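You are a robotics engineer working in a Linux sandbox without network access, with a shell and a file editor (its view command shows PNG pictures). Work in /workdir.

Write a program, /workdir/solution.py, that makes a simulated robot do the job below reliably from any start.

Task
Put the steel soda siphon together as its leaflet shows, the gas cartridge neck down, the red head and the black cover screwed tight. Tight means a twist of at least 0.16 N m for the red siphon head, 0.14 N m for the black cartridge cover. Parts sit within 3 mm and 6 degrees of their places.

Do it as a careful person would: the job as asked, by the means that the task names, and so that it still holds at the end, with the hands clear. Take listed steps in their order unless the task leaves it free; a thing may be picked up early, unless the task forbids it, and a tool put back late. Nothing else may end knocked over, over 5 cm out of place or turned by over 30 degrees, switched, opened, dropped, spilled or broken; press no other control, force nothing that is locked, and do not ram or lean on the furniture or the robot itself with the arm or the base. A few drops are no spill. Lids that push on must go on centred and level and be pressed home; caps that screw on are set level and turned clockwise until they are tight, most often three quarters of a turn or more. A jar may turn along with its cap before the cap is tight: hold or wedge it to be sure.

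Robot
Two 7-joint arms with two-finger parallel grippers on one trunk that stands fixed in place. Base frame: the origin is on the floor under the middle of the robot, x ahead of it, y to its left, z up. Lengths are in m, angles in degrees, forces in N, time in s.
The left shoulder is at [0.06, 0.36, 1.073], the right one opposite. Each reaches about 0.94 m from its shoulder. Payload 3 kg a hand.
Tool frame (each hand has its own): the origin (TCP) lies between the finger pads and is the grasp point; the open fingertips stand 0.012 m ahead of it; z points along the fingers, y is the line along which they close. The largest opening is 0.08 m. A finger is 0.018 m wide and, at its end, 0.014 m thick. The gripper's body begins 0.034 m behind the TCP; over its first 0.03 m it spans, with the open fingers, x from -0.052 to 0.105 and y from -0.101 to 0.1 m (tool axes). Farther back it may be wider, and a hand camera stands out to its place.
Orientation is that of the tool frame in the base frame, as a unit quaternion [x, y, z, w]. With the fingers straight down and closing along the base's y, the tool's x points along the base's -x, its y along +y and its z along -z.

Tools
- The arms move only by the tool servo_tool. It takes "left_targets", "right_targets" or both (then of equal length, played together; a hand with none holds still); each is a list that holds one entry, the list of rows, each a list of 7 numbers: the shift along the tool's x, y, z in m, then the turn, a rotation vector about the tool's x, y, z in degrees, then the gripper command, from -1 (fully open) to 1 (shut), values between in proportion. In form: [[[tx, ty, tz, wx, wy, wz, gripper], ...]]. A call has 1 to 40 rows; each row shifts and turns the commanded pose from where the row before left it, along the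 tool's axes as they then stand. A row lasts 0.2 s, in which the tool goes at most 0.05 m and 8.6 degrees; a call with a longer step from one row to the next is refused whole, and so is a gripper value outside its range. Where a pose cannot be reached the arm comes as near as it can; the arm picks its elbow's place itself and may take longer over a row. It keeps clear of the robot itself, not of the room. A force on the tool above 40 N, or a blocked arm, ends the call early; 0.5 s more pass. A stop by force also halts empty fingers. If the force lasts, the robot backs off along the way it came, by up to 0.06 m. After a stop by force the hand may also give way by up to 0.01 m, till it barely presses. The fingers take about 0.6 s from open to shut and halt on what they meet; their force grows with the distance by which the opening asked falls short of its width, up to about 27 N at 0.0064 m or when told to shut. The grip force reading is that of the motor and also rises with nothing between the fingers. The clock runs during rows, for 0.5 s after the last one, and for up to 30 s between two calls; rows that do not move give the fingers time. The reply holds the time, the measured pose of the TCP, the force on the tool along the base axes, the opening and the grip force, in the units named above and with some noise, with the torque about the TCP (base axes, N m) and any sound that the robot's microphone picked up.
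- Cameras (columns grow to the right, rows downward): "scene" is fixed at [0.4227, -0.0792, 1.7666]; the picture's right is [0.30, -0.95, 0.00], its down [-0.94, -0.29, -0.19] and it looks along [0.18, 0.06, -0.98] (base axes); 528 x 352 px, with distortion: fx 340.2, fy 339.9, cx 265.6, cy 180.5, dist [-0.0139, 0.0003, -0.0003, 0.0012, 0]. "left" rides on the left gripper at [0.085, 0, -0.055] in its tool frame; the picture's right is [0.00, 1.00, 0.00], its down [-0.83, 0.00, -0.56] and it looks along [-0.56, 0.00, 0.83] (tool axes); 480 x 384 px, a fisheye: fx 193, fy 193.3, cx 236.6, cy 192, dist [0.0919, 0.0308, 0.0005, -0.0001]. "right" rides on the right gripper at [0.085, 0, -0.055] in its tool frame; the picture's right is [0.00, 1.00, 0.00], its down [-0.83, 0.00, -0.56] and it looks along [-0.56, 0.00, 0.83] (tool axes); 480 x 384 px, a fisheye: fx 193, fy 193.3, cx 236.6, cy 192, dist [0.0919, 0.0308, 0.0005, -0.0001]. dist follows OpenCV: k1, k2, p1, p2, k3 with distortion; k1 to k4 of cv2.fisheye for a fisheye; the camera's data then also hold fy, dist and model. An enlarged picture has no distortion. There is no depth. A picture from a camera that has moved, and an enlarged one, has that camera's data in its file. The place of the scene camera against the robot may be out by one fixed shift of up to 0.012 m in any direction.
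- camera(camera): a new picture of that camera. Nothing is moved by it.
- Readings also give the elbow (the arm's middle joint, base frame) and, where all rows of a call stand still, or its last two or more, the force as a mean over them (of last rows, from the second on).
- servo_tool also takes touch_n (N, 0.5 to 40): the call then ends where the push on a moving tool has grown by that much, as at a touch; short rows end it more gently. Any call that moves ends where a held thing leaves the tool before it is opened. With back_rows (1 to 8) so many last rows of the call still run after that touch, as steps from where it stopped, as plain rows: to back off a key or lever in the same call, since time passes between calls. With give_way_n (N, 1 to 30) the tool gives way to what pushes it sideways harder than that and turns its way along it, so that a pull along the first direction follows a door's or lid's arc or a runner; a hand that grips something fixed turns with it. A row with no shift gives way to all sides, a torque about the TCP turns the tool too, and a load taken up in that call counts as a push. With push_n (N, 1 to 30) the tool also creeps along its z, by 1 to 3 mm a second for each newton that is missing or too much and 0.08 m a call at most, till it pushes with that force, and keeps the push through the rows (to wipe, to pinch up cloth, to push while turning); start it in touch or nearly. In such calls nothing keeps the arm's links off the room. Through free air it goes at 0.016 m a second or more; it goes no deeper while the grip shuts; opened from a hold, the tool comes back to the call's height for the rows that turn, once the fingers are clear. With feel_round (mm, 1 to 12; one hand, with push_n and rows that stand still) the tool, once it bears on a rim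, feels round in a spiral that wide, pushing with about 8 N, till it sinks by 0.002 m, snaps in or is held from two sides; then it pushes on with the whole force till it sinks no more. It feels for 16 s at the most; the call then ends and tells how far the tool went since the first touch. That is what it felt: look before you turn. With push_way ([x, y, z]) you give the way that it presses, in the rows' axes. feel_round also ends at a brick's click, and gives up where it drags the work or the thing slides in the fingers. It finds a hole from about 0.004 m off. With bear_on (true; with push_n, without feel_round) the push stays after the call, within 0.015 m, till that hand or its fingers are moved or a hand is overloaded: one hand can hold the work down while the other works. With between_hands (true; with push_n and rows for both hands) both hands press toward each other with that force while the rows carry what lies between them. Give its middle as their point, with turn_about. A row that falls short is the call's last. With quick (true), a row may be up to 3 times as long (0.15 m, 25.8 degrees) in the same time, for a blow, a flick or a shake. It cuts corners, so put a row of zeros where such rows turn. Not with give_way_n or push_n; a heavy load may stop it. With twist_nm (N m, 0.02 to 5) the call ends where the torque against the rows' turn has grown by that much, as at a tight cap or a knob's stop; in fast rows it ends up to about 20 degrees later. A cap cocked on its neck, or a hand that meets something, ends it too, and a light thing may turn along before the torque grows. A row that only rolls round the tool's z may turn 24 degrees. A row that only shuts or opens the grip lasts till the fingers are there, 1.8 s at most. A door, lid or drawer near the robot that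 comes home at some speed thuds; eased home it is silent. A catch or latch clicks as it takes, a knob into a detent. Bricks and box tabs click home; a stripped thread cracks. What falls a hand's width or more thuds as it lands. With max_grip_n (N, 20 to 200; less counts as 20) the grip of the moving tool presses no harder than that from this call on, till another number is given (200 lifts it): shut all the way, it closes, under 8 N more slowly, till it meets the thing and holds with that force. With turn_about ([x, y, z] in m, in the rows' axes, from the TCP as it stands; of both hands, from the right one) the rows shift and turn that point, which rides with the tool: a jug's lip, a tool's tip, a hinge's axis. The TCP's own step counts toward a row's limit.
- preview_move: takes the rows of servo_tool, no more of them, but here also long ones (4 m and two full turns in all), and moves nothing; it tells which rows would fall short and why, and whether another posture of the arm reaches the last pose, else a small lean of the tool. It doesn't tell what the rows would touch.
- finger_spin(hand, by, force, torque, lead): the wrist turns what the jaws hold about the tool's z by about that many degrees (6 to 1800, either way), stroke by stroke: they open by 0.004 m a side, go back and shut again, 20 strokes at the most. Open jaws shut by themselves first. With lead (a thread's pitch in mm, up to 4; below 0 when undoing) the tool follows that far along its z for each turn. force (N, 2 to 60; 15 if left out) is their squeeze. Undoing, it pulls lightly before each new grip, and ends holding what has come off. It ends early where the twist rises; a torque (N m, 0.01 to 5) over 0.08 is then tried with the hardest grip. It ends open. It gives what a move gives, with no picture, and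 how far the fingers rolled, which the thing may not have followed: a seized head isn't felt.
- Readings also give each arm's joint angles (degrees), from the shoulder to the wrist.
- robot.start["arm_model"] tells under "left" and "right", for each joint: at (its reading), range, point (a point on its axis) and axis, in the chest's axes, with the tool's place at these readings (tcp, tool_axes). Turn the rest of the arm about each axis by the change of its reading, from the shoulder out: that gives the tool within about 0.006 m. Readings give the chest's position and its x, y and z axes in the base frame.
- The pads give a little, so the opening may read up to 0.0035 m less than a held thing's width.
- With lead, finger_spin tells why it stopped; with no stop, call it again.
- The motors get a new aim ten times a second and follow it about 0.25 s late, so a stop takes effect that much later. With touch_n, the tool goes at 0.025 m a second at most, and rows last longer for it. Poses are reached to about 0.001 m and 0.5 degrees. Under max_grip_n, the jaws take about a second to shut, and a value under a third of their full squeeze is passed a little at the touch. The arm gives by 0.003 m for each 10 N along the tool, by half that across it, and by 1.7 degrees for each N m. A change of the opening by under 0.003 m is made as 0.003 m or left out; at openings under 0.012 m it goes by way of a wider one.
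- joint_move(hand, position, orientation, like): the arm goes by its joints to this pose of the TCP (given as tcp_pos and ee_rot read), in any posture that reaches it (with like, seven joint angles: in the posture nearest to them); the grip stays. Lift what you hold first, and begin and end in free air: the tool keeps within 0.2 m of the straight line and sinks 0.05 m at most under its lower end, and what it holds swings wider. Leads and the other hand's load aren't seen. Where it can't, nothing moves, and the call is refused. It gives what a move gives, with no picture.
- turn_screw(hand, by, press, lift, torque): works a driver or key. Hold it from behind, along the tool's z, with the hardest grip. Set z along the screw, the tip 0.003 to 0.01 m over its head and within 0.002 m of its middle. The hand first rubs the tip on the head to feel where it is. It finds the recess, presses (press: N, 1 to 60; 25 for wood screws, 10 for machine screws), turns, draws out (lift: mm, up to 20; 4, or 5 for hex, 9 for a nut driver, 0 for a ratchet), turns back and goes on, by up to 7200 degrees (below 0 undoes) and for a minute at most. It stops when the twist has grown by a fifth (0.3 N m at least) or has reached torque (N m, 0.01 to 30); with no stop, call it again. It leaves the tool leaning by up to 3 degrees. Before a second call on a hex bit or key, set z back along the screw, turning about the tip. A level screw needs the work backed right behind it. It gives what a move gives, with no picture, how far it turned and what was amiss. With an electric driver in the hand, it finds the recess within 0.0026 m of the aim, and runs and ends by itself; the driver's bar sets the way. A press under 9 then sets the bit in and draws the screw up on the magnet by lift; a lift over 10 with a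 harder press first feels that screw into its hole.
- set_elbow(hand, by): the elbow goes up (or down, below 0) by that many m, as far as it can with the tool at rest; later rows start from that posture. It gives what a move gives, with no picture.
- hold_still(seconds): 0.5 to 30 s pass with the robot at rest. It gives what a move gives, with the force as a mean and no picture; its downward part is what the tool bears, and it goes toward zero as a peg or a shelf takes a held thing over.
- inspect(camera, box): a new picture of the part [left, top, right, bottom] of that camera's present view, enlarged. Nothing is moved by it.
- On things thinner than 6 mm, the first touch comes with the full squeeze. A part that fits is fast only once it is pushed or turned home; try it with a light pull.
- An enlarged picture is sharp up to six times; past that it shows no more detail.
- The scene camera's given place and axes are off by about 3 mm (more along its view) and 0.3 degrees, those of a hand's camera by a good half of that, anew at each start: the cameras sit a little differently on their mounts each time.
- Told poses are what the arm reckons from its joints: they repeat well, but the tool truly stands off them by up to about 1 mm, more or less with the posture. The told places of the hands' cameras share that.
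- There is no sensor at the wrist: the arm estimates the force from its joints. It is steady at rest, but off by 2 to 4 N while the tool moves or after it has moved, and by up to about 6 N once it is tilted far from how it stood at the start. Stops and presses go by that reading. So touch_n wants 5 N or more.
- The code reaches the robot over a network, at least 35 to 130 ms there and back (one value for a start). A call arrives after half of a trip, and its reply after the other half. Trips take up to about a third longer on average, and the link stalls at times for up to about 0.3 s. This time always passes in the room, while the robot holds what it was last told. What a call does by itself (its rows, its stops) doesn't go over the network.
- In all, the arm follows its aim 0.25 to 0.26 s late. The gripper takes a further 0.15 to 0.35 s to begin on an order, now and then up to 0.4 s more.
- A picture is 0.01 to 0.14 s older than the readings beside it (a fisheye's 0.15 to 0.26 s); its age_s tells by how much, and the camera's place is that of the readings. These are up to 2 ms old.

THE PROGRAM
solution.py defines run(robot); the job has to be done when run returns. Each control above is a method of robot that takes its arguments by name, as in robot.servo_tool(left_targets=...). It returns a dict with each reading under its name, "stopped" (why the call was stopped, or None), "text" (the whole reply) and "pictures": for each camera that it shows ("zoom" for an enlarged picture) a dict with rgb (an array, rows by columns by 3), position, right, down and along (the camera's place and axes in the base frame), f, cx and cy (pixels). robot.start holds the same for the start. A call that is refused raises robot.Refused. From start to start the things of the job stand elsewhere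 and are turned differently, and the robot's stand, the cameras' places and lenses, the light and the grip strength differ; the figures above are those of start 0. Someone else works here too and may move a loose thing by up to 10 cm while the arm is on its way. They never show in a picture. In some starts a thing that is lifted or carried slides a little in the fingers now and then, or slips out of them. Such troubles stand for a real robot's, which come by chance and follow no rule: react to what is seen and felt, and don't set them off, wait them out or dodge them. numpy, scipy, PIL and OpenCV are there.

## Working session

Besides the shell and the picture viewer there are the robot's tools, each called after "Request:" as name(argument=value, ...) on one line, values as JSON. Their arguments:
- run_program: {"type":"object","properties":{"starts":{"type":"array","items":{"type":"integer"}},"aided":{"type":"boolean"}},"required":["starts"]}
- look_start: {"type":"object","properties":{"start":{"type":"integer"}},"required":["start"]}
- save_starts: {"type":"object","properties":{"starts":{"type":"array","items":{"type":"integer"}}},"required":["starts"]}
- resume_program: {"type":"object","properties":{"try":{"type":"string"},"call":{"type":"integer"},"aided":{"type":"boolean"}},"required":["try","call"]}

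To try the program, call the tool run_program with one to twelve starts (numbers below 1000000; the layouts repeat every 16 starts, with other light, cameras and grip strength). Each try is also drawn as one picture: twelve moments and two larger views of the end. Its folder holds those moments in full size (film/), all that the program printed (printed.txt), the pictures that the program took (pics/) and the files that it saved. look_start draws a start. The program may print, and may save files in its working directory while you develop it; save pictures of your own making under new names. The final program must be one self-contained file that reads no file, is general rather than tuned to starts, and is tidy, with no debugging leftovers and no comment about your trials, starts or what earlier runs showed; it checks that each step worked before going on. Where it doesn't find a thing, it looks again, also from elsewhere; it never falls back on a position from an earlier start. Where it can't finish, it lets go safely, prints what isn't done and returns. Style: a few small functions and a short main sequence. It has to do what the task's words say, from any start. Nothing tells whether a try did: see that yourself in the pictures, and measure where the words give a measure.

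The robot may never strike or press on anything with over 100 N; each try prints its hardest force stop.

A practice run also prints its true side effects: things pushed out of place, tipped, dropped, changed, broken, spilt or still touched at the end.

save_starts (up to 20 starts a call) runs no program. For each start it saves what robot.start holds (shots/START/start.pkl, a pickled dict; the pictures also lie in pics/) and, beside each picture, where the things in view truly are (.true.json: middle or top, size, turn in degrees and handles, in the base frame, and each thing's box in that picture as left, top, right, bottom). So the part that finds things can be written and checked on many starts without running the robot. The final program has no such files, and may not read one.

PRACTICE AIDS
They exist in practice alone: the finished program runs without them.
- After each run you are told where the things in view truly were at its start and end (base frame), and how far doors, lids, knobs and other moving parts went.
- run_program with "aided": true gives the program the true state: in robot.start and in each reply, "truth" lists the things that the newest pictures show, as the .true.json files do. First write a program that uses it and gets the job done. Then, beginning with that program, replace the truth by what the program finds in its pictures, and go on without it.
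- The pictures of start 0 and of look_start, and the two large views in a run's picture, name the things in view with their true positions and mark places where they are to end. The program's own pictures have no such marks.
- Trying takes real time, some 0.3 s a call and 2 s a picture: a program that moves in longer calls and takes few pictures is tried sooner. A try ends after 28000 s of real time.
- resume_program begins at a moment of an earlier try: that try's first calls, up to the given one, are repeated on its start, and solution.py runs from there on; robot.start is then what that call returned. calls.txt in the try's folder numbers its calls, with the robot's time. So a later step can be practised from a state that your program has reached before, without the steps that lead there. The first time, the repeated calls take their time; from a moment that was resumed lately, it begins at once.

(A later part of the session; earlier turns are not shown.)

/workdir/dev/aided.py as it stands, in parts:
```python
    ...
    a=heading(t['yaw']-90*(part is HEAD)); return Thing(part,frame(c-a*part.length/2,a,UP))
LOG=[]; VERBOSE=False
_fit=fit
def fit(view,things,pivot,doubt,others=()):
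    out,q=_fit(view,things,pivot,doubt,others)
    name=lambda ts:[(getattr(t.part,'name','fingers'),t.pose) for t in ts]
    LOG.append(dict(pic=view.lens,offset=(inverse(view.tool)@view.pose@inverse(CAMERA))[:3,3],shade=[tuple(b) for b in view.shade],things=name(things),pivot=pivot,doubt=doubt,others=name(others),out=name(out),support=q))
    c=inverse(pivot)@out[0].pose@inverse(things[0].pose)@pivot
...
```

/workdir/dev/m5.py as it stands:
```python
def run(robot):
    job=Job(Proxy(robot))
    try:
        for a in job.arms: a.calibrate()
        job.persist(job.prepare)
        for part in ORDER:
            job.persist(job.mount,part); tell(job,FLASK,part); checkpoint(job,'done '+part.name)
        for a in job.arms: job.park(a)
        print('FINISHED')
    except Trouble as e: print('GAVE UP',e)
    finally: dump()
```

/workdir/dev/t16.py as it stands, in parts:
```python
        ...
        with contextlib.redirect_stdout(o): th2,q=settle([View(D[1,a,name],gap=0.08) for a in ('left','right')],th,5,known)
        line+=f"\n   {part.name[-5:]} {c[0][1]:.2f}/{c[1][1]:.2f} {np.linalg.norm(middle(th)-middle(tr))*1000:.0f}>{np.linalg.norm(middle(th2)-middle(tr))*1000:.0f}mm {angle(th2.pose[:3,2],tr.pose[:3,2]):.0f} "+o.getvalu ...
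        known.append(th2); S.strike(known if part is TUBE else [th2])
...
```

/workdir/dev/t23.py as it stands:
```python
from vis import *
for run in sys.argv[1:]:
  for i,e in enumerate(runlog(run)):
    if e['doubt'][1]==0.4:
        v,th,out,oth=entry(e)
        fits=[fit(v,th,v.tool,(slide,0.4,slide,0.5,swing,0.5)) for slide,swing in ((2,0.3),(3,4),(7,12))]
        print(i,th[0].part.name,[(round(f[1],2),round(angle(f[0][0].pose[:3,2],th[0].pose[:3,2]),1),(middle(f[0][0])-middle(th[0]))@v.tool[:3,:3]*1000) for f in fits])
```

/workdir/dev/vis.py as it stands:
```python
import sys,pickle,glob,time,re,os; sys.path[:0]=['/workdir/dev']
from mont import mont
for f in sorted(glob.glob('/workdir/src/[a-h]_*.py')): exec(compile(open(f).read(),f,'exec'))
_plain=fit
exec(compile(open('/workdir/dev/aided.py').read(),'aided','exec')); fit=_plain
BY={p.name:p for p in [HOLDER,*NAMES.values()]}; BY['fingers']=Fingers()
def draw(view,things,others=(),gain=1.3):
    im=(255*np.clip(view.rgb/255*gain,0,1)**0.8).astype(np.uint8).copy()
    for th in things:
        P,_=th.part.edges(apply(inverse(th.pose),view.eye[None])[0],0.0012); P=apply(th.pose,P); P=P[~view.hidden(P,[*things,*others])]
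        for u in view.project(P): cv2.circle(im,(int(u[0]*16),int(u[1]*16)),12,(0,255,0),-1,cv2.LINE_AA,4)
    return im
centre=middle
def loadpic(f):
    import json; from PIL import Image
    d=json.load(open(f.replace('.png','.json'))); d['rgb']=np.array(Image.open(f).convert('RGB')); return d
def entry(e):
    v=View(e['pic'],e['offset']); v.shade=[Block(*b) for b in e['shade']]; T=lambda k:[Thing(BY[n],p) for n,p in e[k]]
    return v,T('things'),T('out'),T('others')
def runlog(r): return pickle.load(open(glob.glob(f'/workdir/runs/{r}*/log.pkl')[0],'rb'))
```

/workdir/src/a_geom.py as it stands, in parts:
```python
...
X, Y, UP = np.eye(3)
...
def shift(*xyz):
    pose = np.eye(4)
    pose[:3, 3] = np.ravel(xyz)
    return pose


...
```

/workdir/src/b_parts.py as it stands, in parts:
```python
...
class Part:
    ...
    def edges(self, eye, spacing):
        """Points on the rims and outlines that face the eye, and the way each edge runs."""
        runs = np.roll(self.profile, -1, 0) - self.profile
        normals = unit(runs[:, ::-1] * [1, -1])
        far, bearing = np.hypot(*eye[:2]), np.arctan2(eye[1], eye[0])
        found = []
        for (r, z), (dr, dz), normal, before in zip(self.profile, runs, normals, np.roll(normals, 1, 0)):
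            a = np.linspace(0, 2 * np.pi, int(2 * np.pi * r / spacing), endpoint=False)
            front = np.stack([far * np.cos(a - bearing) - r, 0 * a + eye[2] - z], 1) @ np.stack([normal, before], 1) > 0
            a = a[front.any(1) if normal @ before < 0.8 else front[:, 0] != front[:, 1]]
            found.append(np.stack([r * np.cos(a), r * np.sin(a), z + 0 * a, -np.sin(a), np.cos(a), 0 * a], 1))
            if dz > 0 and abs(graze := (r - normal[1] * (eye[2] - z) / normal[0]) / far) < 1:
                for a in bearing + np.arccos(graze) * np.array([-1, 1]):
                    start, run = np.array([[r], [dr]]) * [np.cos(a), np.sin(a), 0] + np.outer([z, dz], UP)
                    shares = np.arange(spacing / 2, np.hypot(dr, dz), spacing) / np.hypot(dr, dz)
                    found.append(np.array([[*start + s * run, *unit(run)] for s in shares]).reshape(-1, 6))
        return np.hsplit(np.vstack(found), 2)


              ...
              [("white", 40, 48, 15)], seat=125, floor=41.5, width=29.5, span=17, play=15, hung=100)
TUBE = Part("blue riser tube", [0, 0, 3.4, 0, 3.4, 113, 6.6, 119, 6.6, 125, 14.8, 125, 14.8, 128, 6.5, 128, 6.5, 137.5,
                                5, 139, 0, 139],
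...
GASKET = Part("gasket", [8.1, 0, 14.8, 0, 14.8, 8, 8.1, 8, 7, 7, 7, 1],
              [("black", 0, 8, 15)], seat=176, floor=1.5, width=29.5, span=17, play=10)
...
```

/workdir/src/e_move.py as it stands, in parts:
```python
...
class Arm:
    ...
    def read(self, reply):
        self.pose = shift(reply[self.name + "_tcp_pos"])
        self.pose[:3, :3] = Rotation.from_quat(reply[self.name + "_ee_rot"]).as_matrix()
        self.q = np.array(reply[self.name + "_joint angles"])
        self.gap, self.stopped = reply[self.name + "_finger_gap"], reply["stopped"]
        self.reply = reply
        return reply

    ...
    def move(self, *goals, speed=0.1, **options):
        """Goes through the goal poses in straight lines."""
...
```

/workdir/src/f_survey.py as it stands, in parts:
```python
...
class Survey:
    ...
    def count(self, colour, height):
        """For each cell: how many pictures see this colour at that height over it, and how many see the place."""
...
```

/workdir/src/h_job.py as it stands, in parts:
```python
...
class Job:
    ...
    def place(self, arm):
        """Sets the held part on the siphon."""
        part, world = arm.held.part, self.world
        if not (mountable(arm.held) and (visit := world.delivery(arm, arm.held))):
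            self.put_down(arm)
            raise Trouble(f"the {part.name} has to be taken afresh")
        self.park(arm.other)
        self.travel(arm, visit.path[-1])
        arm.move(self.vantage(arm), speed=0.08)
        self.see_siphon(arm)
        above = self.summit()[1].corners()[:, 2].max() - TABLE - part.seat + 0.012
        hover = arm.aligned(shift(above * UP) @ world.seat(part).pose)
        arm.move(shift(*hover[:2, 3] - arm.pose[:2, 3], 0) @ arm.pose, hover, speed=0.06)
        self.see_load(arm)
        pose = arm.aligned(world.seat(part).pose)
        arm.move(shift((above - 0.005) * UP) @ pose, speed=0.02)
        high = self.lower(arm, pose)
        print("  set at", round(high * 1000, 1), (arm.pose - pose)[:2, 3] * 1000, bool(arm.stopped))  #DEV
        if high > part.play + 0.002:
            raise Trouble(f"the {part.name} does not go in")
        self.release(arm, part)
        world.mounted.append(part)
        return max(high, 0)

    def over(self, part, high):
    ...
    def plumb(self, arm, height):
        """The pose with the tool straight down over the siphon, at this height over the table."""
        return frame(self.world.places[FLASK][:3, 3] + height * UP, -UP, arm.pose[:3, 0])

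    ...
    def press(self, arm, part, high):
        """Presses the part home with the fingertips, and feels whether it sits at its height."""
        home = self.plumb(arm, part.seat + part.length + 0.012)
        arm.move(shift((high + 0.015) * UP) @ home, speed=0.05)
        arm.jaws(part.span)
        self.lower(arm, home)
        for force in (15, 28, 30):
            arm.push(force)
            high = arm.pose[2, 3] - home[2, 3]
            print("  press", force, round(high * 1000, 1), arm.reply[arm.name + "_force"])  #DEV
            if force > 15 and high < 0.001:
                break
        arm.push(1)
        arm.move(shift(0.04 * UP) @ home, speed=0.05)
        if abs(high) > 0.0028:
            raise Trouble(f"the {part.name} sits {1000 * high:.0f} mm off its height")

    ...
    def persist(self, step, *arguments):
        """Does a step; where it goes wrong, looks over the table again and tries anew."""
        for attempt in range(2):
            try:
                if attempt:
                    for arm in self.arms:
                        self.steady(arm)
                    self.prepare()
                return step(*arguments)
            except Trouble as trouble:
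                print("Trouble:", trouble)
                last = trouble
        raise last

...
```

View /workdir/dev/a.png

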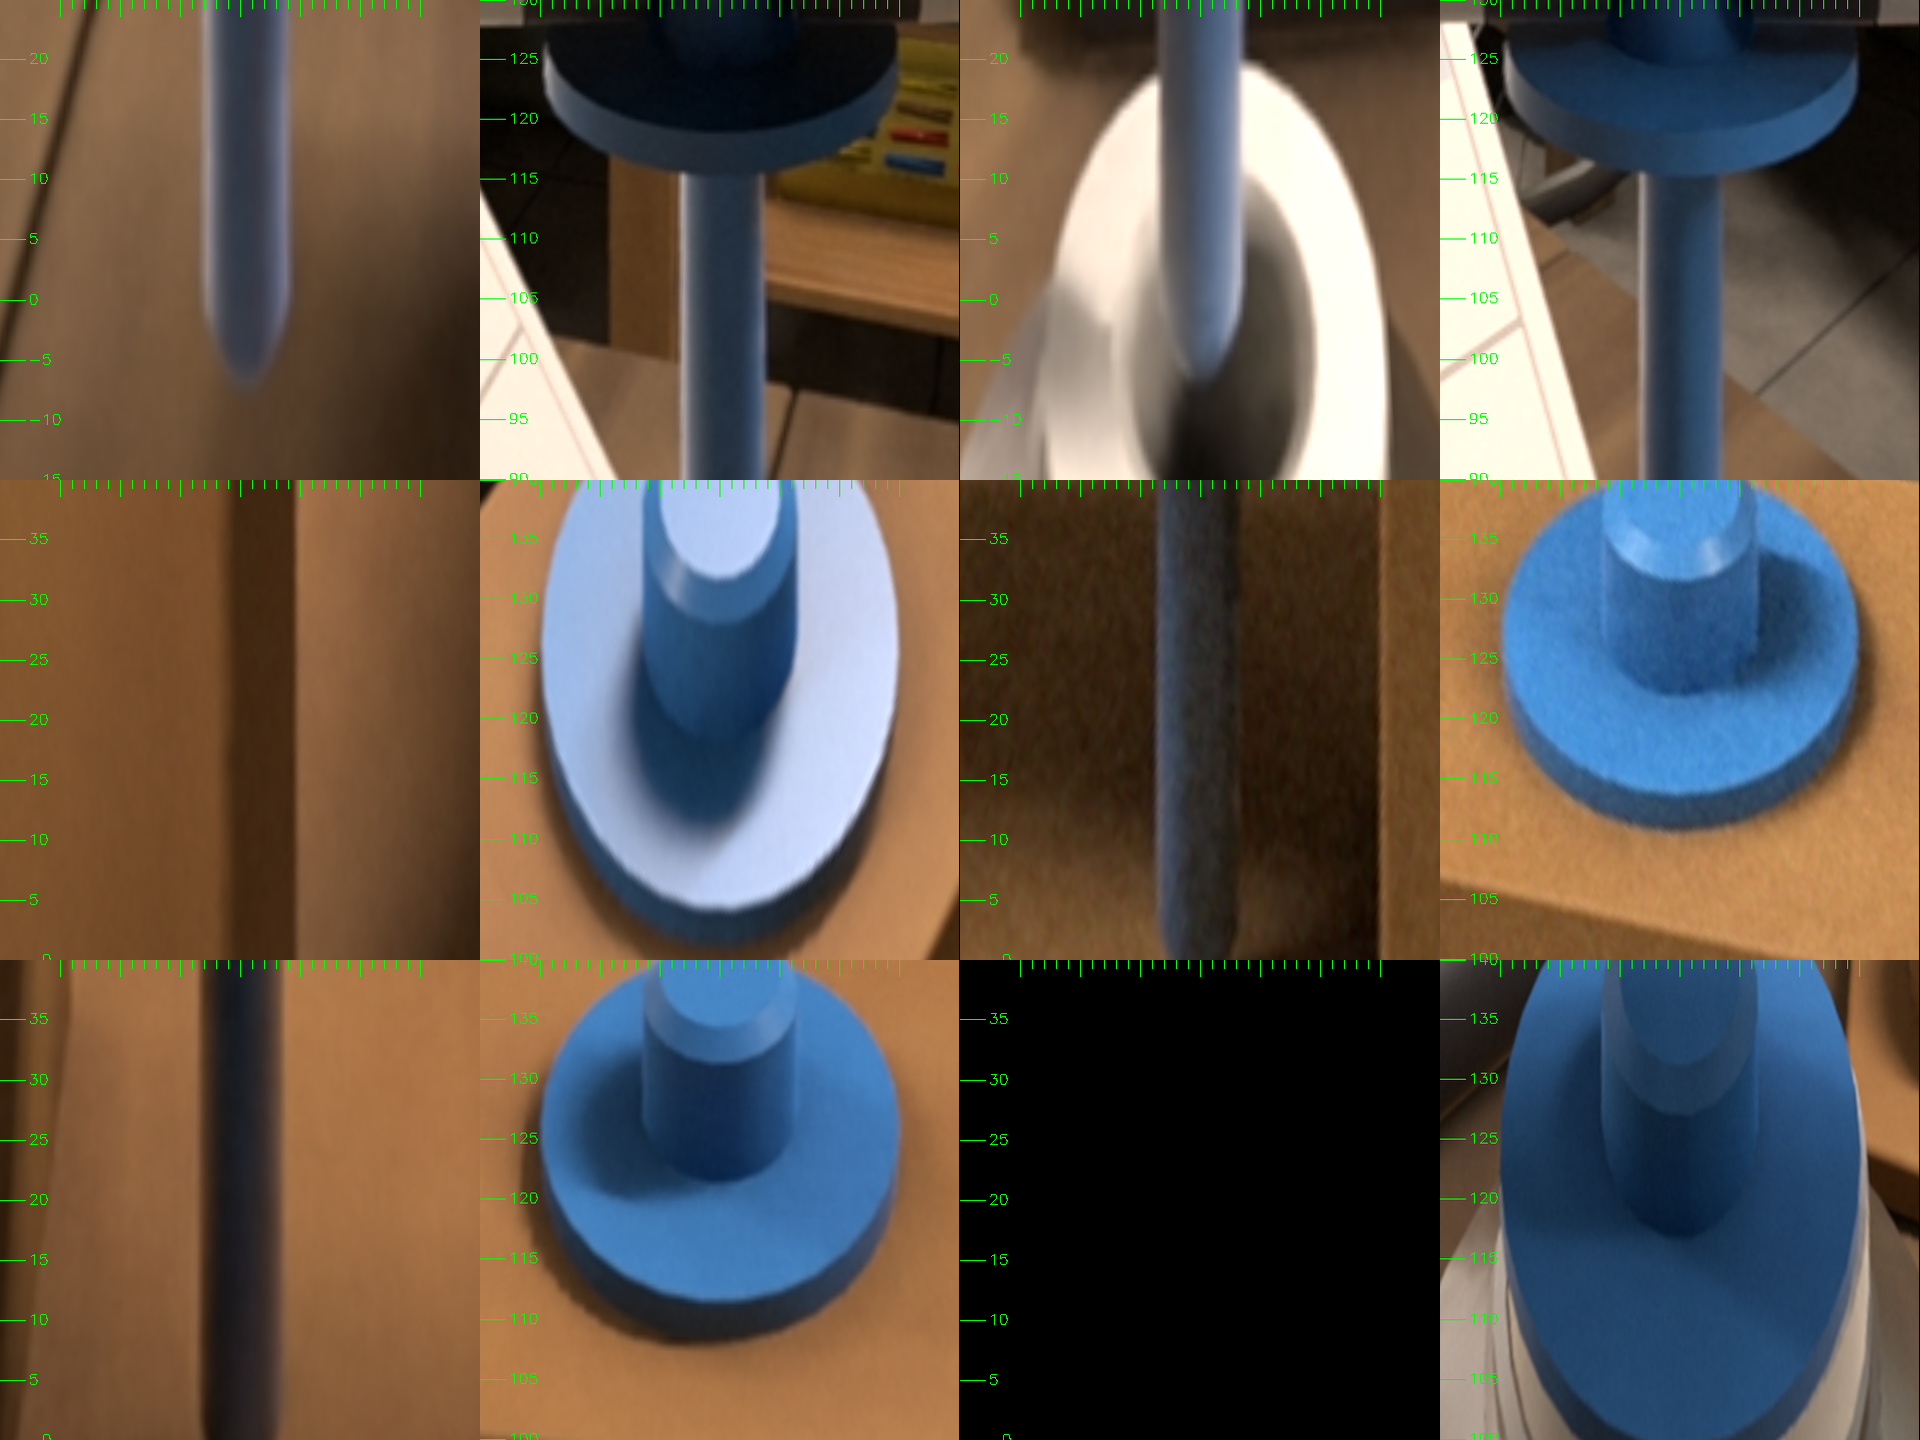

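```bash
cd /workdir && cat > dev/ed.py <<'P'
def sub(p,a,b):
    p='/workdir/'+p; s=open(p).read(); assert s.count(a)==1,(p,a,s.count(a)); open(p,'w').write(s.replace(a,b))
P
python3 - <<'P'
import sys; sys.path.insert(0,'dev')
from ed import sub
sub('src/b_parts.py','[0, 0, 3.4, 0, 3.4, 113, 6.6, 119,','[0, 0, 3.5, 0, 3.5, 116, 6.6, 120,')
sub('src/b_parts.py','a = np.linspace(0, 2 * np.pi, int(2 * np.pi * r / spacing), endpoint=False)','a = np.linspace(0, 2 * np.pi, max(int(2 * np.pi * r / spacing), 32 * (r > 0)), endpoint=False)')
sub('src/b_parts.py','shares = np.arange(spacing / 2, np.hypot(dr, dz), spacing) / np.hypot(dr, dz)','shares = np.linspace(0, 1, 2 * min(round(np.hypot(dr, dz) / spacing), 24) + 1)[1::2]')
sub('src/h_job.py','for attempt in range(2):','for attempt in range(4):')
sub('src/h_job.py','''        home = self.plumb(arm, part.seat + part.length + 0.012)
        arm.move(shift((high + 0.015) * UP) @ home, speed=0.05)''','''        home = self.plumb(arm, part.seat + part.length + 0.012)
        arm.move(shift((high + 0.018) * UP) @ home, speed=0.05)''')
sub('src/h_job.py','''        return max(high, 0)
''','''        return part.play - 0.002 if part is GASKET else max(high, 0)
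''')
sub('dev/aided.py','LOG=[]; VERBOSE=False','''LOG=[]; VERBOSE=False
import builtins
def print(*a,**k):
    if 'OFFLINE' in globals(): return builtins.print(*a,**k)
    with open('log.txt','a') as f: builtins.print(*a,**k,file=f)
    if str(a[0]).startswith(('Trouble','GAVE','FINI','shove ','aside','REFUSED','Not')): builtins.print(*[str(x)[:110] for x in a],**k)''')
sub('dev/vis.py','_plain=fit','_plain=fit; OFFLINE=1')
P
cd dev; python3 t23.py 037 038 039 | sed 's/np.float64//g; s/array//g'; cd ..; dev/mk.sh src/[a-h]_*.py dev/aided.py dev/m5.py
```

```text
23 white sleeve [((0.82), (0.3), ([ 0.42, -0.01,  0.21])), ((0.83), (0.3), ([ 0.38, -0.01,  0.24])), ((0.82), (0.2), ([ 0.41, -0.01,  0.22]))]
25 white sleeve [((0.74), (0.1), ([ 0.16, -0.03, -0.12])), ((0.75), (0.1), ([ 0.14, -0.02, -0.09])), ((0.76), (0.1), ([ 0.18, -0.03, -0.14]))]
28 blue riser tube [((0.68), (0.2), ([-1.35, -0.02,  0.32])), ((0.68), (0.4), ([-1.45, -0.02,  0.29])), ((0.68), (0.4), ([-1.46, -0.03,  0.29]))]
30 blue riser tube [((0.6), (0.2), ([ 0.87, -0.3 , -0.78])), ((0.64), (1.9), ([ 2.94, -0.36, -1.04])), ((0.65), (1.9), ([ 2.96, -0.34, -1.06]))]
33 gasket [((0.52), (0.3), ([-1.46,  0.1 ,  0.96])), ((0.58), (1.1), ([-2.25,  0.09,  1.56])), ((0.56), (1.0), ([-2.07,  0.1 ,  1.43]))]
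35 gasket [((0.56), (0.1), ([-0.11,  0.  ,  0.09])), ((0.56), (0.1), ([-0.1 ,  0.01,  0.08])), ((0.56), (0.2), ([-0.2 ,  0.  ,  0.15]))]
39 red head [((0.8), (0.6), ([-0.01,  0.34,  0.44])), ((0.81), (0.6), ([-0.  ,  0.34,  0.4 ])), ((0.81), (0.6), ([-0.01,  0.35,  0.42]))]
41 red head [((0.76), (0.0), ([-0.02,  0.05,  0.07])), ((0.76), (0.1), ([-0.03,  0.05,  0.11])), ((0.77), (0.1), ([0.  , 0.04, 0.03]))]
2 brass valve [((0.86), (0.3), ([-0.59,  0.12, -1.07])), ((0.85), (0.3), ([-0.57,  0.11, -1.09])), ((0.85), (0.3), ([-0.58,  0.11, -1.08]))]
4 brass valve [((0.83), (0.0), ([-0.02,  0.  ,  0.02])), ((0.84), (0.0), ([ 0.02, -0.01, -0.01])), ((0.84), (0.0), ([ 0.02, -0.  , -0.01]))]
7 gas cartridge [((0.69), (0.3), ([-0.46,  0.14, -0.72])), ((0.69), (0.4), ([-0.24,  0.12, -0.88])), ((0.67), (0.3), ([-0.39,  0.16, -0.77]))]
9 gas cartridge [((0.74), (0.2), ([ 1.  , -0.12, -1.28])), ((0.74), (0.5), ([ 1.18, -0.12, -1.42])), ((0.7), (1.6), ([ 1.94, -0.12, -2.08]))]
13 black cover [((0.76), (0.2), ([0.  , 0.12, 1.79])), ((0.81), (1.1), ([0.18, 0.13, 2.24])), ((0.8), (6.9), ([2.72, 0.17, 4.01]))]
2 black cover [((0.79), (0.1), ([-0.1 ,  0.11,  1.58])), ((0.78), (0.7), ([0.06, 0.14, 1.83])), ((0.8), (6.6), ([2.68, 0.11, 3.6 ]))]
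4 black cover [((0.73), (0.1), ([-0.02,  0.  , -0.  ])), ((0.72), (0.2), ([0.02, 0.01, 0.06])), ((0.69), (6.1), ([1.38, 0.11, 3.17]))]
```

Request:
run_program(starts=[48,51,54,56], aided=true)

```text
start 48: the program ran to its end; ended at 451 s after 341 calls; force stops 0; side effects: none; picture: runs/040_start48/film.png
truly, at the start (base frame, m): steel siphon flask middle [0.619, -0.069, 0.822], turned 106.0 degrees; white level sleeve middle [0.736, 0.046, 0.864], turned -88.0 degrees; blue riser tube middle [0.792, 0.048, 0.824], turned -88.0 degrees; siphon gasket middle [0.758, -0.229, 0.744], turned 133.0 degrees; brass gas valve middle [0.541, -0.176, 0.756], turned 177.0 degrees; gas cartridge middle [0.618, 0.142, 0.773], turned -106.0 degrees; red siphon head middle [0.788, -0.126, 0.76], turned 85.0 degrees; black cartridge cover middle [0.538, -0.056, 0.756], turned -92.0 degrees; empanada middle [0.597, 0.275, 0.759], turned -86.0 degrees; tube holder middle [0.764, 0.047, 0.81], turned -88.0 degrees; empanada middle [0.68, 0.275, 0.759], turned -93.0 degrees; baking tray middle [0.675, 0.275, 0.745], turned -90.0 degrees; empanada middle [0.763, 0.275, 0.759], turned -88.0 degrees; cartridge holder middle [0.655, -0.165, 0.753], turned -90.0 degrees; empanada box inner wall middle [0.675, 0.393, 0.741], turned to 0.0 degrees (shut 90.0, open 0.0); empanada box left front ear middle [0.546, 0.442, 0.741], turned to -0.0 degrees (shut 90.0, open 0.0)
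truly, at the end (base frame, m): steel siphon flask middle [0.64, 0.011, 0.822], turned 105.0 degrees; white level sleeve middle [0.639, 0.011, 0.889], turned 3.0 degrees; blue riser tube middle [0.639, 0.012, 0.858], turned -149.0 degrees; siphon gasket middle [0.758, -0.23, 0.744], turned 134.0 degrees; brass gas valve middle [0.541, -0.176, 0.756], turned 177.0 degrees; gas cartridge middle [0.618, 0.142, 0.773], turned -106.0 degrees; red siphon head middle [0.788, -0.126, 0.76], turned 85.0 degrees; black cartridge cover middle [0.538, -0.056, 0.756], turned -92.0 degrees; tube holder middle [0.764, 0.047, 0.81], turned -88.0 degrees; cartridge holder middle [0.655, -0.165, 0.753], turned -90.0 degrees; empanada middle [0.68, 0.275, 0.759], turned -93.0 degrees; empanada middle [0.597, 0.275, 0.759], turned -86.0 degrees; baking tray middle [0.675, 0.275, 0.745], turned -90.0 degrees; empanada middle [0.763, 0.275, 0.759], turned -88.0 degrees; soda siphon leaflet middle [0.987, 0.048, 0.873], turned -84.0 degrees; empanada box left front ear middle [0.546, 0.442, 0.741], turned to -0.0 degrees (shut 90.0, open 0.0)
truly, parts that move: empanada box inner wall turns from 90 (shut) to 0 (open) degrees: 0 at the start, 0 to 0 on the way, 0 at the end; empanada box left front ear turns from 90 (shut) to 0 (open) degrees: -0 at the start, -0 to -0 on the way, -0 at the end; empanada box wall top turns from 90 (shut) to 0 (open) degrees: -0 at the start, -0 to -0 on the way, -0 at the end; empanada box front wall turns from 90 (shut) to 0 (open) degrees: -0 at the start, -0 to -0 on the way, -0 at the end; empanada box left side turns from 90 (shut) to 0 (open) degrees: 0 at the start, 0 to 0 on the way, 0 at the end
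Trouble: the fingers did not close on the gasket
Trouble: the gasket does not sit in the hand as it should
Trouble: the gasket does not sit in the hand as it should
Trouble: the gasket is not where it was set
GAVE UP the gasket is not where it was set

start 51: the program ran to its end; ended at 440 s after 345 calls; force stops 0; side effects: none; picture: runs/040_start51/film.png
truly, at the start (base frame, m): steel siphon flask middle [0.677, 0.096, 0.822], turned 23.0 degrees; white level sleeve middle [0.733, 0.208, 0.864], turned -89.0 degrees; blue riser tube middle [0.789, 0.209, 0.824], turned -89.0 degrees; siphon gasket middle [0.751, -0.095, 0.744], turned -176.0 degrees; brass gas valve middle [0.811, 0.074, 0.756], turned 162.0 degrees; gas cartridge middle [0.783, 0.025, 0.773], turned 71.0 degrees; red siphon head middle [0.547, 0.13, 0.76], turned -171.0 degrees; black cartridge cover middle [0.605, 0.236, 0.756], turned 65.0 degrees; empanada middle [0.597, 0.425, 0.759], turned -86.0 degrees; cartridge holder middle [0.655, -0.015, 0.753], turned -90.0 degrees; empanada middle [0.68, 0.425, 0.759], turned -93.0 degrees; tube holder middle [0.761, 0.208, 0.81], turned -89.0 degrees; baking tray middle [0.675, 0.425, 0.745], turned -90.0 degrees; empanada middle [0.763, 0.425, 0.759], turned -88.0 degrees; empanada box inner wall middle [0.675, 0.543, 0.741], turned to 0.0 degrees (shut 90.0, open 0.0); empanada box left front ear middle [0.546, 0.592, 0.741], turned to -0.0 degrees (shut 90.0, open 0.0)
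truly, at the end (base frame, m): steel siphon flask middle [0.537, 0.015, 0.822], turned 24.0 degrees; white level sleeve middle [0.537, 0.016, 0.889], turned 168.0 degrees; blue riser tube middle [0.536, 0.016, 0.858], turned -12.0 degrees; siphon gasket middle [0.54, 0.011, 0.926], turned -135.0 degrees; brass gas valve middle [0.811, 0.074, 0.756], turned 162.0 degrees; gas cartridge middle [0.783, 0.025, 0.773], turned 71.0 degrees; red siphon head middle [0.547, 0.13, 0.76], turned -171.0 degrees; black cartridge cover middle [0.605, 0.236, 0.756], turned 65.0 degrees; cartridge holder middle [0.655, -0.015, 0.753], turned -90.0 degrees; tube holder middle [0.761, 0.208, 0.81], turned -89.0 degrees
truly, parts that move: empanada box inner wall turns from 90 (shut) to 0 (open) degrees: 0 at the start, 0 to 0 on the way, 0 at the end; empanada box left front ear turns from 90 (shut) to 0 (open) degrees: -0 at the start, -0 to -0 on the way, -0 at the end
Trouble: the fingers did not close on the gasket
Trouble: the gasket is not where it was set
Trouble: the gasket is not where it was set
Trouble: the gasket is not where it was set
GAVE UP the gasket is not where it was set

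start 54: the program ran to its end; ended at 723 s after 440 calls; force stops 1, the hardest at 40 N; side effects: none; picture: runs/040_start54/film.png
truly, at the start (base frame, m): steel siphon flask middle [0.58, 0.02, 0.822], turned -88.0 degrees; white level sleeve middle [0.715, 0.217, 0.864], turned -106.0 degrees; blue riser tube middle [0.769, 0.202, 0.824], turned -106.0 degrees; siphon gasket middle [0.724, 0.066, 0.744], turned -24.0 degrees; brass gas valve middle [0.709, -0.065, 0.756], turned -19.0 degrees; gas cartridge middle [0.663, 0.075, 0.773], turned 44.0 degrees; red siphon head middle [0.594, 0.141, 0.76], turned -82.0 degrees; black cartridge cover middle [0.601, 0.242, 0.756], turned 12.0 degrees; empanada middle [0.597, 0.375, 0.759], turned -86.0 degrees; tube holder middle [0.742, 0.209, 0.81], turned -106.0 degrees; empanada middle [0.68, 0.375, 0.759], turned -93.0 degrees; baking tray middle [0.675, 0.375, 0.745], turned -90.0 degrees; cartridge holder middle [0.655, -0.065, 0.753], turned -90.0 degrees; empanada middle [0.763, 0.375, 0.759], turned -88.0 degrees; empanada box inner wall middle [0.675, 0.493, 0.741], turned to 0.0 degrees (shut 90.0, open 0.0); empanada box left front ear middle [0.546, 0.542, 0.741], turned to -0.0 degrees (shut 90.0, open 0.0)
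truly, at the end (base frame, m): steel siphon flask middle [0.553, -0.119, 0.822], turned 141.0 degrees; white level sleeve middle [0.554, -0.119, 0.889], turned 31.0 degrees; blue riser tube middle [0.554, -0.119, 0.858], turned 114.0 degrees; siphon gasket middle [0.553, -0.12, 0.92], turned 136.0 degrees; brass gas valve middle [0.554, -0.12, 0.951], turned -19.0 degrees; gas cartridge middle [0.553, -0.12, 0.98], turned -76.0 degrees; red siphon head middle [0.553, -0.117, 0.925], turned -96.0 degrees; black cartridge cover middle [0.553, -0.119, 0.984], turned 145.0 degrees; empanada middle [0.597, 0.375, 0.759], turned -86.0 degrees; empanada box left front ear middle [0.546, 0.542, 0.741], turned to -0.0 degrees (shut 90.0, open 0.0)
truly, parts that move: empanada box inner wall turns from 90 (shut) to 0 (open) degrees: 0 at the start, 0 to 0 on the way, 0 at the end; empanada box left front ear turns from 90 (shut) to 0 (open) degrees: -0 at the start, -0 to -0 on the way, -0 at the end; empanada box wall top turns from 90 (shut) to 0 (open) degrees: -0 at the start, -0 to -0 on the way, -0 at the end; empanada box front wall turns from 90 (shut) to 0 (open) degrees: -0 at the start, -0 to -0 on the way, -0 at the end
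FINISHED

start 56: the program ran to its end; ended at 854 s after 506 calls; force stops 0; side effects: none; picture: runs/040_start56/film.png
truly, at the start (base frame, m): steel siphon flask middle [0.814, -0.147, 0.822], turned -171.0 degrees; white level sleeve middle [0.728, 0.085, 0.864], turned -125.0 degrees; blue riser tube middle [0.774, 0.054, 0.824], turned -125.0 degrees; siphon gasket middle [0.56, -0.157, 0.744], turned 108.0 degrees; brass gas valve middle [0.666, -0.045, 0.756], turned -84.0 degrees; gas cartridge middle [0.582, 0.065, 0.773], turned -132.0 degrees; red siphon head middle [0.602, -0.066, 0.76], turned -91.0 degrees; black cartridge cover middle [0.638, -0.226, 0.756], turned -92.0 degrees; tube holder middle [0.751, 0.069, 0.81], turned -125.0 degrees; empanada middle [0.647, 0.225, 0.759], turned -86.0 degrees; empanada middle [0.73, 0.225, 0.759], turned -93.0 degrees; baking tray middle [0.725, 0.225, 0.745], turned -90.0 degrees; empanada middle [0.813, 0.225, 0.759], turned -88.0 degrees; empanada box inner wall middle [0.725, 0.343, 0.741], turned to 0.0 degrees (shut 90.0, open 0.0); cartridge holder middle [0.705, -0.215, 0.753], turned -90.0 degrees; empanada box wall top middle [0.725, 0.368, 0.741], turned to -0.0 degrees (shut 90.0, open 0.0)
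truly, at the end (base frame, m): steel siphon flask middle [0.741, -0.131, 0.822], turned 21.0 degrees; white level sleeve middle [0.741, -0.131, 0.889], turned 41.0 degrees; blue riser tube middle [0.741, -0.131, 0.858], turned 70.0 degrees; siphon gasket middle [0.741, -0.132, 0.92], turned -73.0 degrees; brass gas valve middle [0.741, -0.131, 0.951], turned -37.0 degrees; gas cartridge middle [0.742, -0.131, 0.98], turned -145.0 degrees; red siphon head middle [0.738, -0.129, 0.925], turned -37.0 degrees; black cartridge cover middle [0.741, -0.131, 0.984], turned -133.0 degrees; empanada box left front ear middle [0.596, 0.392, 0.741], turned to -0.0 degrees (shut 90.0, open 0.0); empanada box left side middle [0.596, 0.493, 0.741], turned to 0.0 degrees (shut 90.0, open 0.0)
truly, parts that move: empanada box inner wall turns from 90 (shut) to 0 (open) degrees: 0 at the start, 0 to 0 on the way, 0 at the end; empanada box wall top turns from 90 (shut) to 0 (open) degrees: -0 at the start, -0 to -0 on the way, -0 at the end; empanada box left front ear turns from 90 (shut) to 0 (open) degrees: -0 at the start, -0 to -0 on the way, -0 at the end; empanada box left side turns from 90 (shut) to 0 (open) degrees: 0 at the start, 0 to 0 on the way, 0 at the end; empanada box front wall turns from 90 (shut) to 0 (open) degrees: -0 at the start, -0 to -0 on the way, -0 at the end
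Trouble: the gasket sits 8 mm off its height
FINISHED
```

```bash
cd /workdir && for s in 54 56; do echo == $s; cut -c1-170 runs/040_start$s/log.txt | grep -v "^  find\|^  load\|^@" | sed 's/np.float64//g; s/array//g'; done
```

```text
== 54
calibrated left [-1.24  1.49  1.68] 0.85
calibrated right [ 0.02 -1.35  2.94] 0.8
SURVEY errors  flask 2/0 leeve 2/0  tube 1/0 asket 1/0 valve 1/0 ridge 1/0  head 3/0 cover 1/0 holder 3
  shoves flask now 31.1 best ((8.386951541742818), ([-0.04, -0.14,  0.  ]), 0.012) 45
shove flask right [-0.04 -0.14  0.  ] 0.012 0.05
  gap 0.0308 32.4
fetch white sleeve left lean 0 1.68
  gap 0.0283 32.5
  vantage [ 0.   -0.03  0.  ] 0.78
  set at 0.0 [ 0.14 -0.45] True
  press 15 0.1 [-0.8, 4.3, 15.1]
  press 28 0.1 [-2.1, 5.3, 26.5]
   TRUE flask [0.54, -0.121, 0.822] yaw -88.0 tilt 0; sleeve [0.541, -0.121, 0.889] yaw 164.0 tilt 0;
fetch blue riser tube left lean -15 1.42
  gap 0.0116 32.3
  vantage [-0.03 -0.03  0.  ] 1.15
  set at -1.0 [-0.26 -0.45] True
  press 15 0.2 [-3.5, 1.1, 14.4]
  press 28 0.2 [-4.4, 4.3, 27.8]
   TRUE flask [0.541, -0.121, 0.822] yaw -88.0 tilt 0; r tube [0.541, -0.12, 0.858] yaw -121.0 tilt 0;
fetch gasket left lean -15 2.84
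  gap 0.0279 1.2
  vantage [-0.03 -0.03  0.  ] 0.64
  set at -3.9 [-0.71 -0.31] False
  press 15 4.7 [-0.8, 0.5, 14.4]
  press 28 0.0 [-3.1, 2.0, 27.9]
   TRUE flask [0.541, -0.121, 0.822] yaw -88.0 tilt 0; gasket [0.541, -0.12, 0.92] yaw -99.0 tilt 0;
fetch red head right lean -75 2.11
  gap 0.023 31.9
  vantage [-0.03  0.09  0.  ] 1.3
  set at 9.2 [0.24 0.2 ] True
  gap 0.0241 32.0
  stroke 269 2.1 0.02 None
  gap 0.0232 31.6
  stroke 268 2.7 0.08 None
  gap 0.0243 32.0
  stroke 268 2.6 0.08 None
  gap 0.0232 32.1
  stroke 267 2.6 0.17 None
  gap 0.0243 31.8
  stroke 61 3.4 0.05 stopped in row 9 (right hand): the torque grew by the amount asked; the commanded pose is 
  gap 0.0241 32.0
  stroke 23 1.1 -0.06 stopped in row 4 (right hand): the torque grew by the amount asked; the commanded pose is 
  press 15 1.1 [-3.6, -1.4, 14.3]
  press 28 1.2 [-5.9, -3.4, 28.0]
  press 30 1.2 [-6.0, -3.8, 29.8]
   TRUE flask [0.548, -0.118, 0.822] yaw -147.0 tilt 0; d head [0.545, -0.117, 0.925] yaw -24.0 tilt 0;
fetch brass valve right lean -15 1.34
  gap 0.0169 31.9
  vantage [0.03 0.03 0.  ] 0.7
  set at 1.5 [ 0.56 -0.06] True
  press 15 1.5 [-3.7, -1.3, 15.0]
  press 28 1.6 [-5.7, -2.8, 28.3]
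  press 30 1.5 [-6.2, -2.9, 30.0]
   TRUE flask [0.548, -0.118, 0.822] yaw -147.0 tilt 0;  valve [0.549, -0.118, 0.951] yaw 56.0 tilt 0;
fetch gas cartridge left lean 0 0.34
  gap 0.0177 32.2
  vantage [ 0.   -0.06  0.  ] 0.74
  set at 15.3 [ 0.24 -0.06] True
  press 15 8.6 [1.4, -1.5, 13.2]
  press 28 -0.2 [-0.1, 0.6, 28.4]
   TRUE flask [0.548, -0.118, 0.822] yaw -147.0 tilt 0; tridge [0.549, -0.118, 0.98] yaw -2.0 tilt 1;
fetch black cover left lean -90 4.32
  gap 0.0304 32.0
  vantage [-0.12  0.03  0.  ] 2.5
  set at 5.8 [-0.56  0.4 ] True
  gap 0.0319 31.7
  stroke 270 1.9 0.05 None
  gap 0.0312 32.2
  stroke 270 3.6 -0.01 None
  gap 0.0319 31.9
  stroke 269 2.1 0.11 None
  gap 0.0304 31.8
  stroke 269 2.1 0.13 None
  gap 0.0319 32.0
  stroke 28 0.9 0.0 stopped in row 4 (right hand): the torque grew by the amount asked; the commanded pose is 
  gap 0.031 32.4
  stroke 53 4.1 0.07 stopped in row 7 (right hand): the torque grew by the amount asked; the commanded pose is 
  press 15 1.4 [-4.0, -1.4, 15.1]
  press 28 1.5 [-5.7, -2.5, 28.9]
  press 30 1.5 [-6.2, -2.9, 30.9]
   TRUE flask [0.553, -0.119, 0.822] yaw 141.0 tilt 0;  cover [0.553, -0.119, 0.984] yaw 145.0 tilt 0;
FINISHED
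== 56
calibrated left [ 1.88 -0.61 -1.01] 0.74
calibrated right [ 1.59  0.78 -2.18] 0.85
SURVEY errors  flask 1/0 leeve 1/0  tube 2/0 asket 2/0 valve 1/0 ridge 2/0  head 3/1 cover 1/0 holder 2
  shoves flask now 18.2 best ((9.224257243477348), ([-0.08,  0.02,  0.  ]), 0.012) 96
shove flask right [-0.08  0.02  0.  ] 0.012 0.14
  gap 0.0304 23.8
fetch white sleeve right lean -30 1.83
  gap 0.0286 24.1
  vantage [-0.03  0.03  0.  ] 0.88
  set at -0.1 [ 0.14 -0.23] True
  press 15 0.1 [-4.5, -0.8, 15.6]
  press 28 0.1 [-5.2, -1.5, 27.4]
   TRUE flask [0.734, -0.126, 0.822] yaw -170.0 tilt 0; sleeve [0.734, -0.127, 0.889] yaw -155.0 tilt 0;
fetch blue riser tube left lean 30 1.66
  gap 0.0118 23.6
  vantage [0. 0. 0.] 1.2
  set at -0.9 [0.16 0.16] False
  press 15 0.1 [-3.8, 0.6, 14.8]
  press 28 0.2 [-6.3, -1.3, 27.5]
   TRUE flask [0.734, -0.126, 0.822] yaw -170.0 tilt 0; r tube [0.733, -0.126, 0.858] yaw -125.0 tilt 0;
fetch gasket left lean -30 2.6
  gap 0.0286 1.9
  vantage [-0.03  0.    0.  ] 0.72
  set at -1.4 [ 0.27 -0.24] False
  press 15 8.2 [0.0, 1.0, 13.9]
  press 28 7.7 [-2.6, 0.2, 27.5]
  press 30 8.2 [-4.4, 1.0, 30.3]
Trouble: the gasket sits 8 mm off its height
SURVEY errors  flask 2/0 valve 1/0 ridge 1/0  head 3/1 cover 3/0 holder 4
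  shoves flask now 6.0 best ((7.011027565917968), ([0., 0., 0.]), 0.012) 87
  press 15 4.8 [-1.1, 0.6, 14.0]
  press 28 0.1 [-5.3, -1.5, 27.8]
   TRUE flask [0.734, -0.126, 0.822] yaw -170.0 tilt 0; gasket [0.734, -0.127, 0.92] yaw 94.0 tilt 0;
fetch red head left lean -75 2.98
  gap 0.0237 24.0
  vantage [-0.12  0.    0.  ] 1.48
  set at 7.5 [0.17 1.24] True
  gap 0.0231 23.8
  stroke 254 3.6 0.02 None
  gap 0.0233 24.6
  stroke 236 2.8 0.08 None
  gap 0.0231 24.5
  stroke 236 2.0 0.06 None
  gap 0.0231 24.3
  stroke 236 2.1 0.01 None
  gap 0.0231 24.4
  stroke 83 1.1 0.15 stopped in row 11 (right hand): the torque grew by the amount asked; the commanded pose is
  gap 0.0241 23.6
  stroke 101 0.8 0.1 stopped in row 13 (right hand): the torque grew by the amount asked; the commanded pose is
  press 15 0.4 [-3.0, -0.1, 14.9]
  press 28 0.3 [-4.5, -0.6, 27.2]
   TRUE flask [0.735, -0.131, 0.822] yaw 49.0 tilt 0; d head [0.732, -0.131, 0.925] yaw -9.0 tilt 0;
fetch brass valve right lean 15 1.95
  gap 0.016 24.1
  vantage [0.03 0.03 0.  ] 0.67
  set at 0.3 [ 0.62 -0.37] True
  press 15 0.7 [-1.5, -0.5, 15.1]
  press 28 0.6 [-2.6, -0.6, 29.0]
   TRUE flask [0.735, -0.131, 0.822] yaw 49.0 tilt 0;  valve [0.736, -0.131, 0.951] yaw -9.0 tilt 0;
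fetch gas cartridge right lean 0 0.3
  gap 0.0176 24.2
  vantage [0.03 0.03 0.  ] 0.75
  set at 13.8 [ 0.77 -0.45] True
  press 15 9.8 [1.6, 2.2, 14.3]
  press 28 -0.4 [0.9, -1.1, 27.4]
   TRUE flask [0.735, -0.131, 0.822] yaw 49.0 tilt 0; tridge [0.736, -0.131, 0.98] yaw -117.0 tilt 2;
fetch black cover right lean 45 2.2
  gap 0.0309 23.7
  vantage [0. 0. 0.] 0.93
  set at 6.4 [-0.2   0.11] True
  gap 0.0319 23.6
  stroke 257 7.5 0.12 None
  gap 0.0319 24.0
  stroke 240 8.8 0.11 None
  gap 0.0317 24.1
  stroke 239 6.1 0.01 None
  gap 0.0311 24.3
  stroke 239 1.4 0.08 None
  gap 0.0309 23.9
  stroke 76 0.8 0.14 stopped in row 10 (right hand): the torque grew by the amount asked; the commanded pose is
  gap 0.0319 24.0
  stroke 21 0.1 0.09 stopped in row 3 (right hand): the torque grew by the amount asked; the commanded pose is 
  press 15 0.5 [-1.9, -0.4, 16.3]
  press 28 0.4 [-3.8, -1.6, 27.9]
   TRUE flask [0.741, -0.131, 0.822] yaw 21.0 tilt 0;  cover [0.741, -0.131, 0.984] yaw -133.0 tilt 0;
FINISHED
```

```bash
cd /workdir && for s in 48 51; do echo == $s; cut -c1-220 runs/040_start$s/log.txt | grep -v "^  find\|^@" | sed 's/np.float64//g; s/array//g'; done
```

```text
== 48
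calibrated left [-3.63  0.2   3.99] 0.72
calibrated right [ 3.43 -0.94 -4.39] 0.77
SURVEY errors  flask 3/0 leeve 1/0  tube 1/0 asket 2/0 valve 3/0 ridge 1/0  head 2/0 cover 1/0 holder 3
  shoves flask now 16.8 best ((6.54868313268776), ([0.02, 0.08, 0.  ]), 0.012) 38
shove flask right [0.02 0.08 0.  ] 0.012 0.05
  gap 0.0309 24.9
fetch white sleeve left lean -15 1.79
  gap 0.0286 24.7
  load [((0.72), (0.5), ([1.12, 0.1 , 0.48])), ((0.73), (0.5), ([1.14, 0.1 , 0.49])), ((0.73), (0.5), ([1.14, 0.09, 0.5 ]))]
  vantage [ 0.   -0.03  0.  ] 0.8
  load [((0.72), (0.1), ([ 0.01, -0.04, -0.04])), ((0.72), (0.0), ([ 0.01, -0.04, -0.04])), ((0.72), (0.0), ([ 0.01, -0.05, -0.06]))]
  set at -0.1 [ 0.12 -0.5 ] True
  press 15 0.4 [-4.7, 2.6, 15.9]
  press 28 0.3 [-8.2, 5.5, 27.2]
   TRUE flask [0.64, 0.011, 0.822] yaw 105.0 tilt 0; sleeve [0.639, 0.011, 0.889] yaw 3.0 tilt 0;
fetch blue riser tube left lean 15 1.48
  gap 0.0116 25.4
  load [((0.63), (0.7), ([ 1.75, -1.48, -0.2 ])), ((0.67), (1.8), ([ 3.3 , -2.34, -0.31])), ((0.65), (0.8), ([ 1.87, -1.52, -0.15]))]
  vantage [ 0.   -0.03  0.  ] 1.11
  load [((0.57), (0.2), ([ 0.05, -0.01,  0.18])), ((0.6), (1.0), ([0.04, 2.06, 0.4 ])), ((0.63), (1.0), ([0.09, 2.02, 0.39]))]
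  set at -0.4 [ 1.06 -0.28] True
  press 15 0.1 [-5.3, 2.2, 15.8]
  press 28 0.4 [-9.0, 4.6, 28.5]
   TRUE flask [0.64, 0.011, 0.822] yaw 105.0 tilt 0; r tube [0.639, 0.012, 0.858] yaw -149.0 tilt 0;
fetch gasket right lean 15 2.27
  gap 0.0239 14.2
Trouble: the fingers did not close on the gasket
SURVEY errors  flask 2/0 asket 1/0 valve 4/0 ridge 1/0  head 2/0 cover 2/0 holder 2
  shoves flask now 3.7 best ((4.676825730775819), ([0., 0., 0.]), 0.012) 35
fetch gasket right lean 15 2.27
  gap 0.028 0.6
  load [((0.33), (0.2), ([ 0.02, -1.42,  1.59])), ((0.29), (0.6), ([-1.07,  4.04, -0.17])), ((0.32), (20.4), ([ 1.88, -6.94,  6.4 ]))]
Trouble: the gasket does not sit in the hand as it should
SURVEY errors  flask 2/0 valve 3/0 ridge 1/0  head 2/0 cover 3/0 holder 2
  vantage [0.   0.06 0.  ] 0.59
  load [((0.18), (0.1), ([-0.24, -0.08,  1.22])), ((0.22), (4.8), ([-0.14,  1.14,  0.77])), ((0.38), (26.4), ([ -0.13, -16.49,   3.32]))]
Trouble: the gasket does not sit in the hand as it should
SURVEY errors  flask 2/0 valve 3/0 ridge 1/0  head 2/0 cover 1/0 holder 1
  vantage [0.   0.06 0.  ] 0.59
  load [((0.22), (0.2), ([-0.09, -2.2 ,  2.6 ])), ((0.23), (1.0), ([-0.22, -2.73, -6.94])), ((0.47), (27.4), ([  0.02, -14.68,   2.46]))]
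  set at -4.0 [ 0.32 -0.17] False
Trouble: the gasket is not where it was set
GAVE UP the gasket is not where it was set
== 51
calibrated left [-0.66 -0.28  1.76] 0.8
calibrated right [-0.12 -1.6  -2.86] 0.77
SURVEY errors  flask 1/0 leeve 2/0  tube 2/0 asket 2/0 valve 1/0 ridge 2/0  head 2/0 cover 2/0 holder 4
  shoves flask now 19.9 best ((9.10942103374397), ([-0.14, -0.08,  0.  ]), 0.012) 25
shove flask left [-0.14 -0.08  0.  ] 0.012 0.05
  gap 0.0304 37.8
fetch white sleeve left lean -15 1.7
  gap 0.0284 38.1
  load [((0.71), (0.4), ([-0.09,  0.07,  0.85])), ((0.71), (0.4), ([-0.09,  0.06,  0.84])), ((0.72), (0.4), ([-0.08,  0.06,  0.84]))]
  vantage [ 0.   -0.03  0.  ] 0.81
  load [((0.74), (0.0), ([0.01, 0.01, 0.02])), ((0.74), (0.0), ([0.01, 0.01, 0.01])), ((0.74), (0.0), ([0.01, 0.01, 0.01]))]
  set at 0.7 [ 0.81 -0.25] True
  press 15 0.8 [-2.7, 4.0, 16.0]
  press 28 0.8 [-5.1, 4.7, 27.3]
   TRUE flask [0.537, 0.015, 0.822] yaw 24.0 tilt 0; sleeve [0.537, 0.015, 0.889] yaw 168.0 tilt 0;
fetch blue riser tube left lean -15 1.44
  gap 0.0119 37.3
  load [((0.77), (0.6), ([-0.48, -1.36,  0.31])), ((0.77), (0.7), ([-0.46, -1.35,  0.44])), ((0.78), (0.7), ([-0.51, -1.38,  0.32]))]
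  vantage [ 0.03 -0.03  0.  ] 1.15
  load [((0.81), (0.0), ([-0.1 ,  0.01,  0.08])), ((0.82), (0.0), ([-0.09,  0.02,  0.1 ])), ((0.83), (0.0), ([-0.1 ,  0.02,  0.1 ]))]
  set at 0.4 [1.06 0.01] True
  press 15 0.8 [-4.1, 3.5, 16.0]
  press 28 0.9 [-5.2, 4.9, 27.6]
   TRUE flask [0.537, 0.015, 0.822] yaw 24.0 tilt 0; r tube [0.537, 0.016, 0.858] yaw -14.0 tilt 0;
fetch gasket right lean 15 2.3
  gap 0.0232 20.1
Trouble: the fingers did not close on the gasket
SURVEY errors  flask 2/0 asket 2/0 valve 2/0 ridge 2/0  head 1/0 cover 1/0 holder 1
  shoves flask now 6.1 best ((6.7419716366130915), ([ 0.  , -0.08,  0.  ]), 0.012) 26
fetch gasket right lean 15 2.29
  gap 0.0273 4.1
  load [((0.46), (0.1), ([-0.51,  2.09, -0.18])), ((0.5), (0.7), ([-0.39,  4.37, -1.13])), ((0.52), (1.1), ([-0.34,  5.51, -1.61]))]
  vantage [-0.03  0.06  0.  ] 0.61
  load [((0.57), (0.4), ([-0.47,  0.95, -0.5 ])), ((0.6), (0.6), ([-0.76,  1.49, -0.76])), ((0.6), (0.6), ([-0.77,  1.51, -0.77]))]
  set at 2.3 [0.72 0.59] True
Trouble: the gasket is not where it was set
SURVEY errors  flask 1/0 valve 1/0 ridge 1/0  head 1/0 cover 2/0 holder 1
  shoves flask now 5.3 best ((5.874401412518075), ([ 0.  , -0.08,  0.  ]), 0.012) 32
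Trouble: the gasket is not where it was set
SURVEY errors  flask 2/0 valve 1/0 ridge 2/0  head 2/0 cover 1/0 holder 1
  shoves flask now 5.2 best ((5.726765958247301), ([ 0.  , -0.08,  0.  ]), 0.012) 33
Trouble: the gasket is not where it was set
GAVE UP the gasket is not where it was set
```

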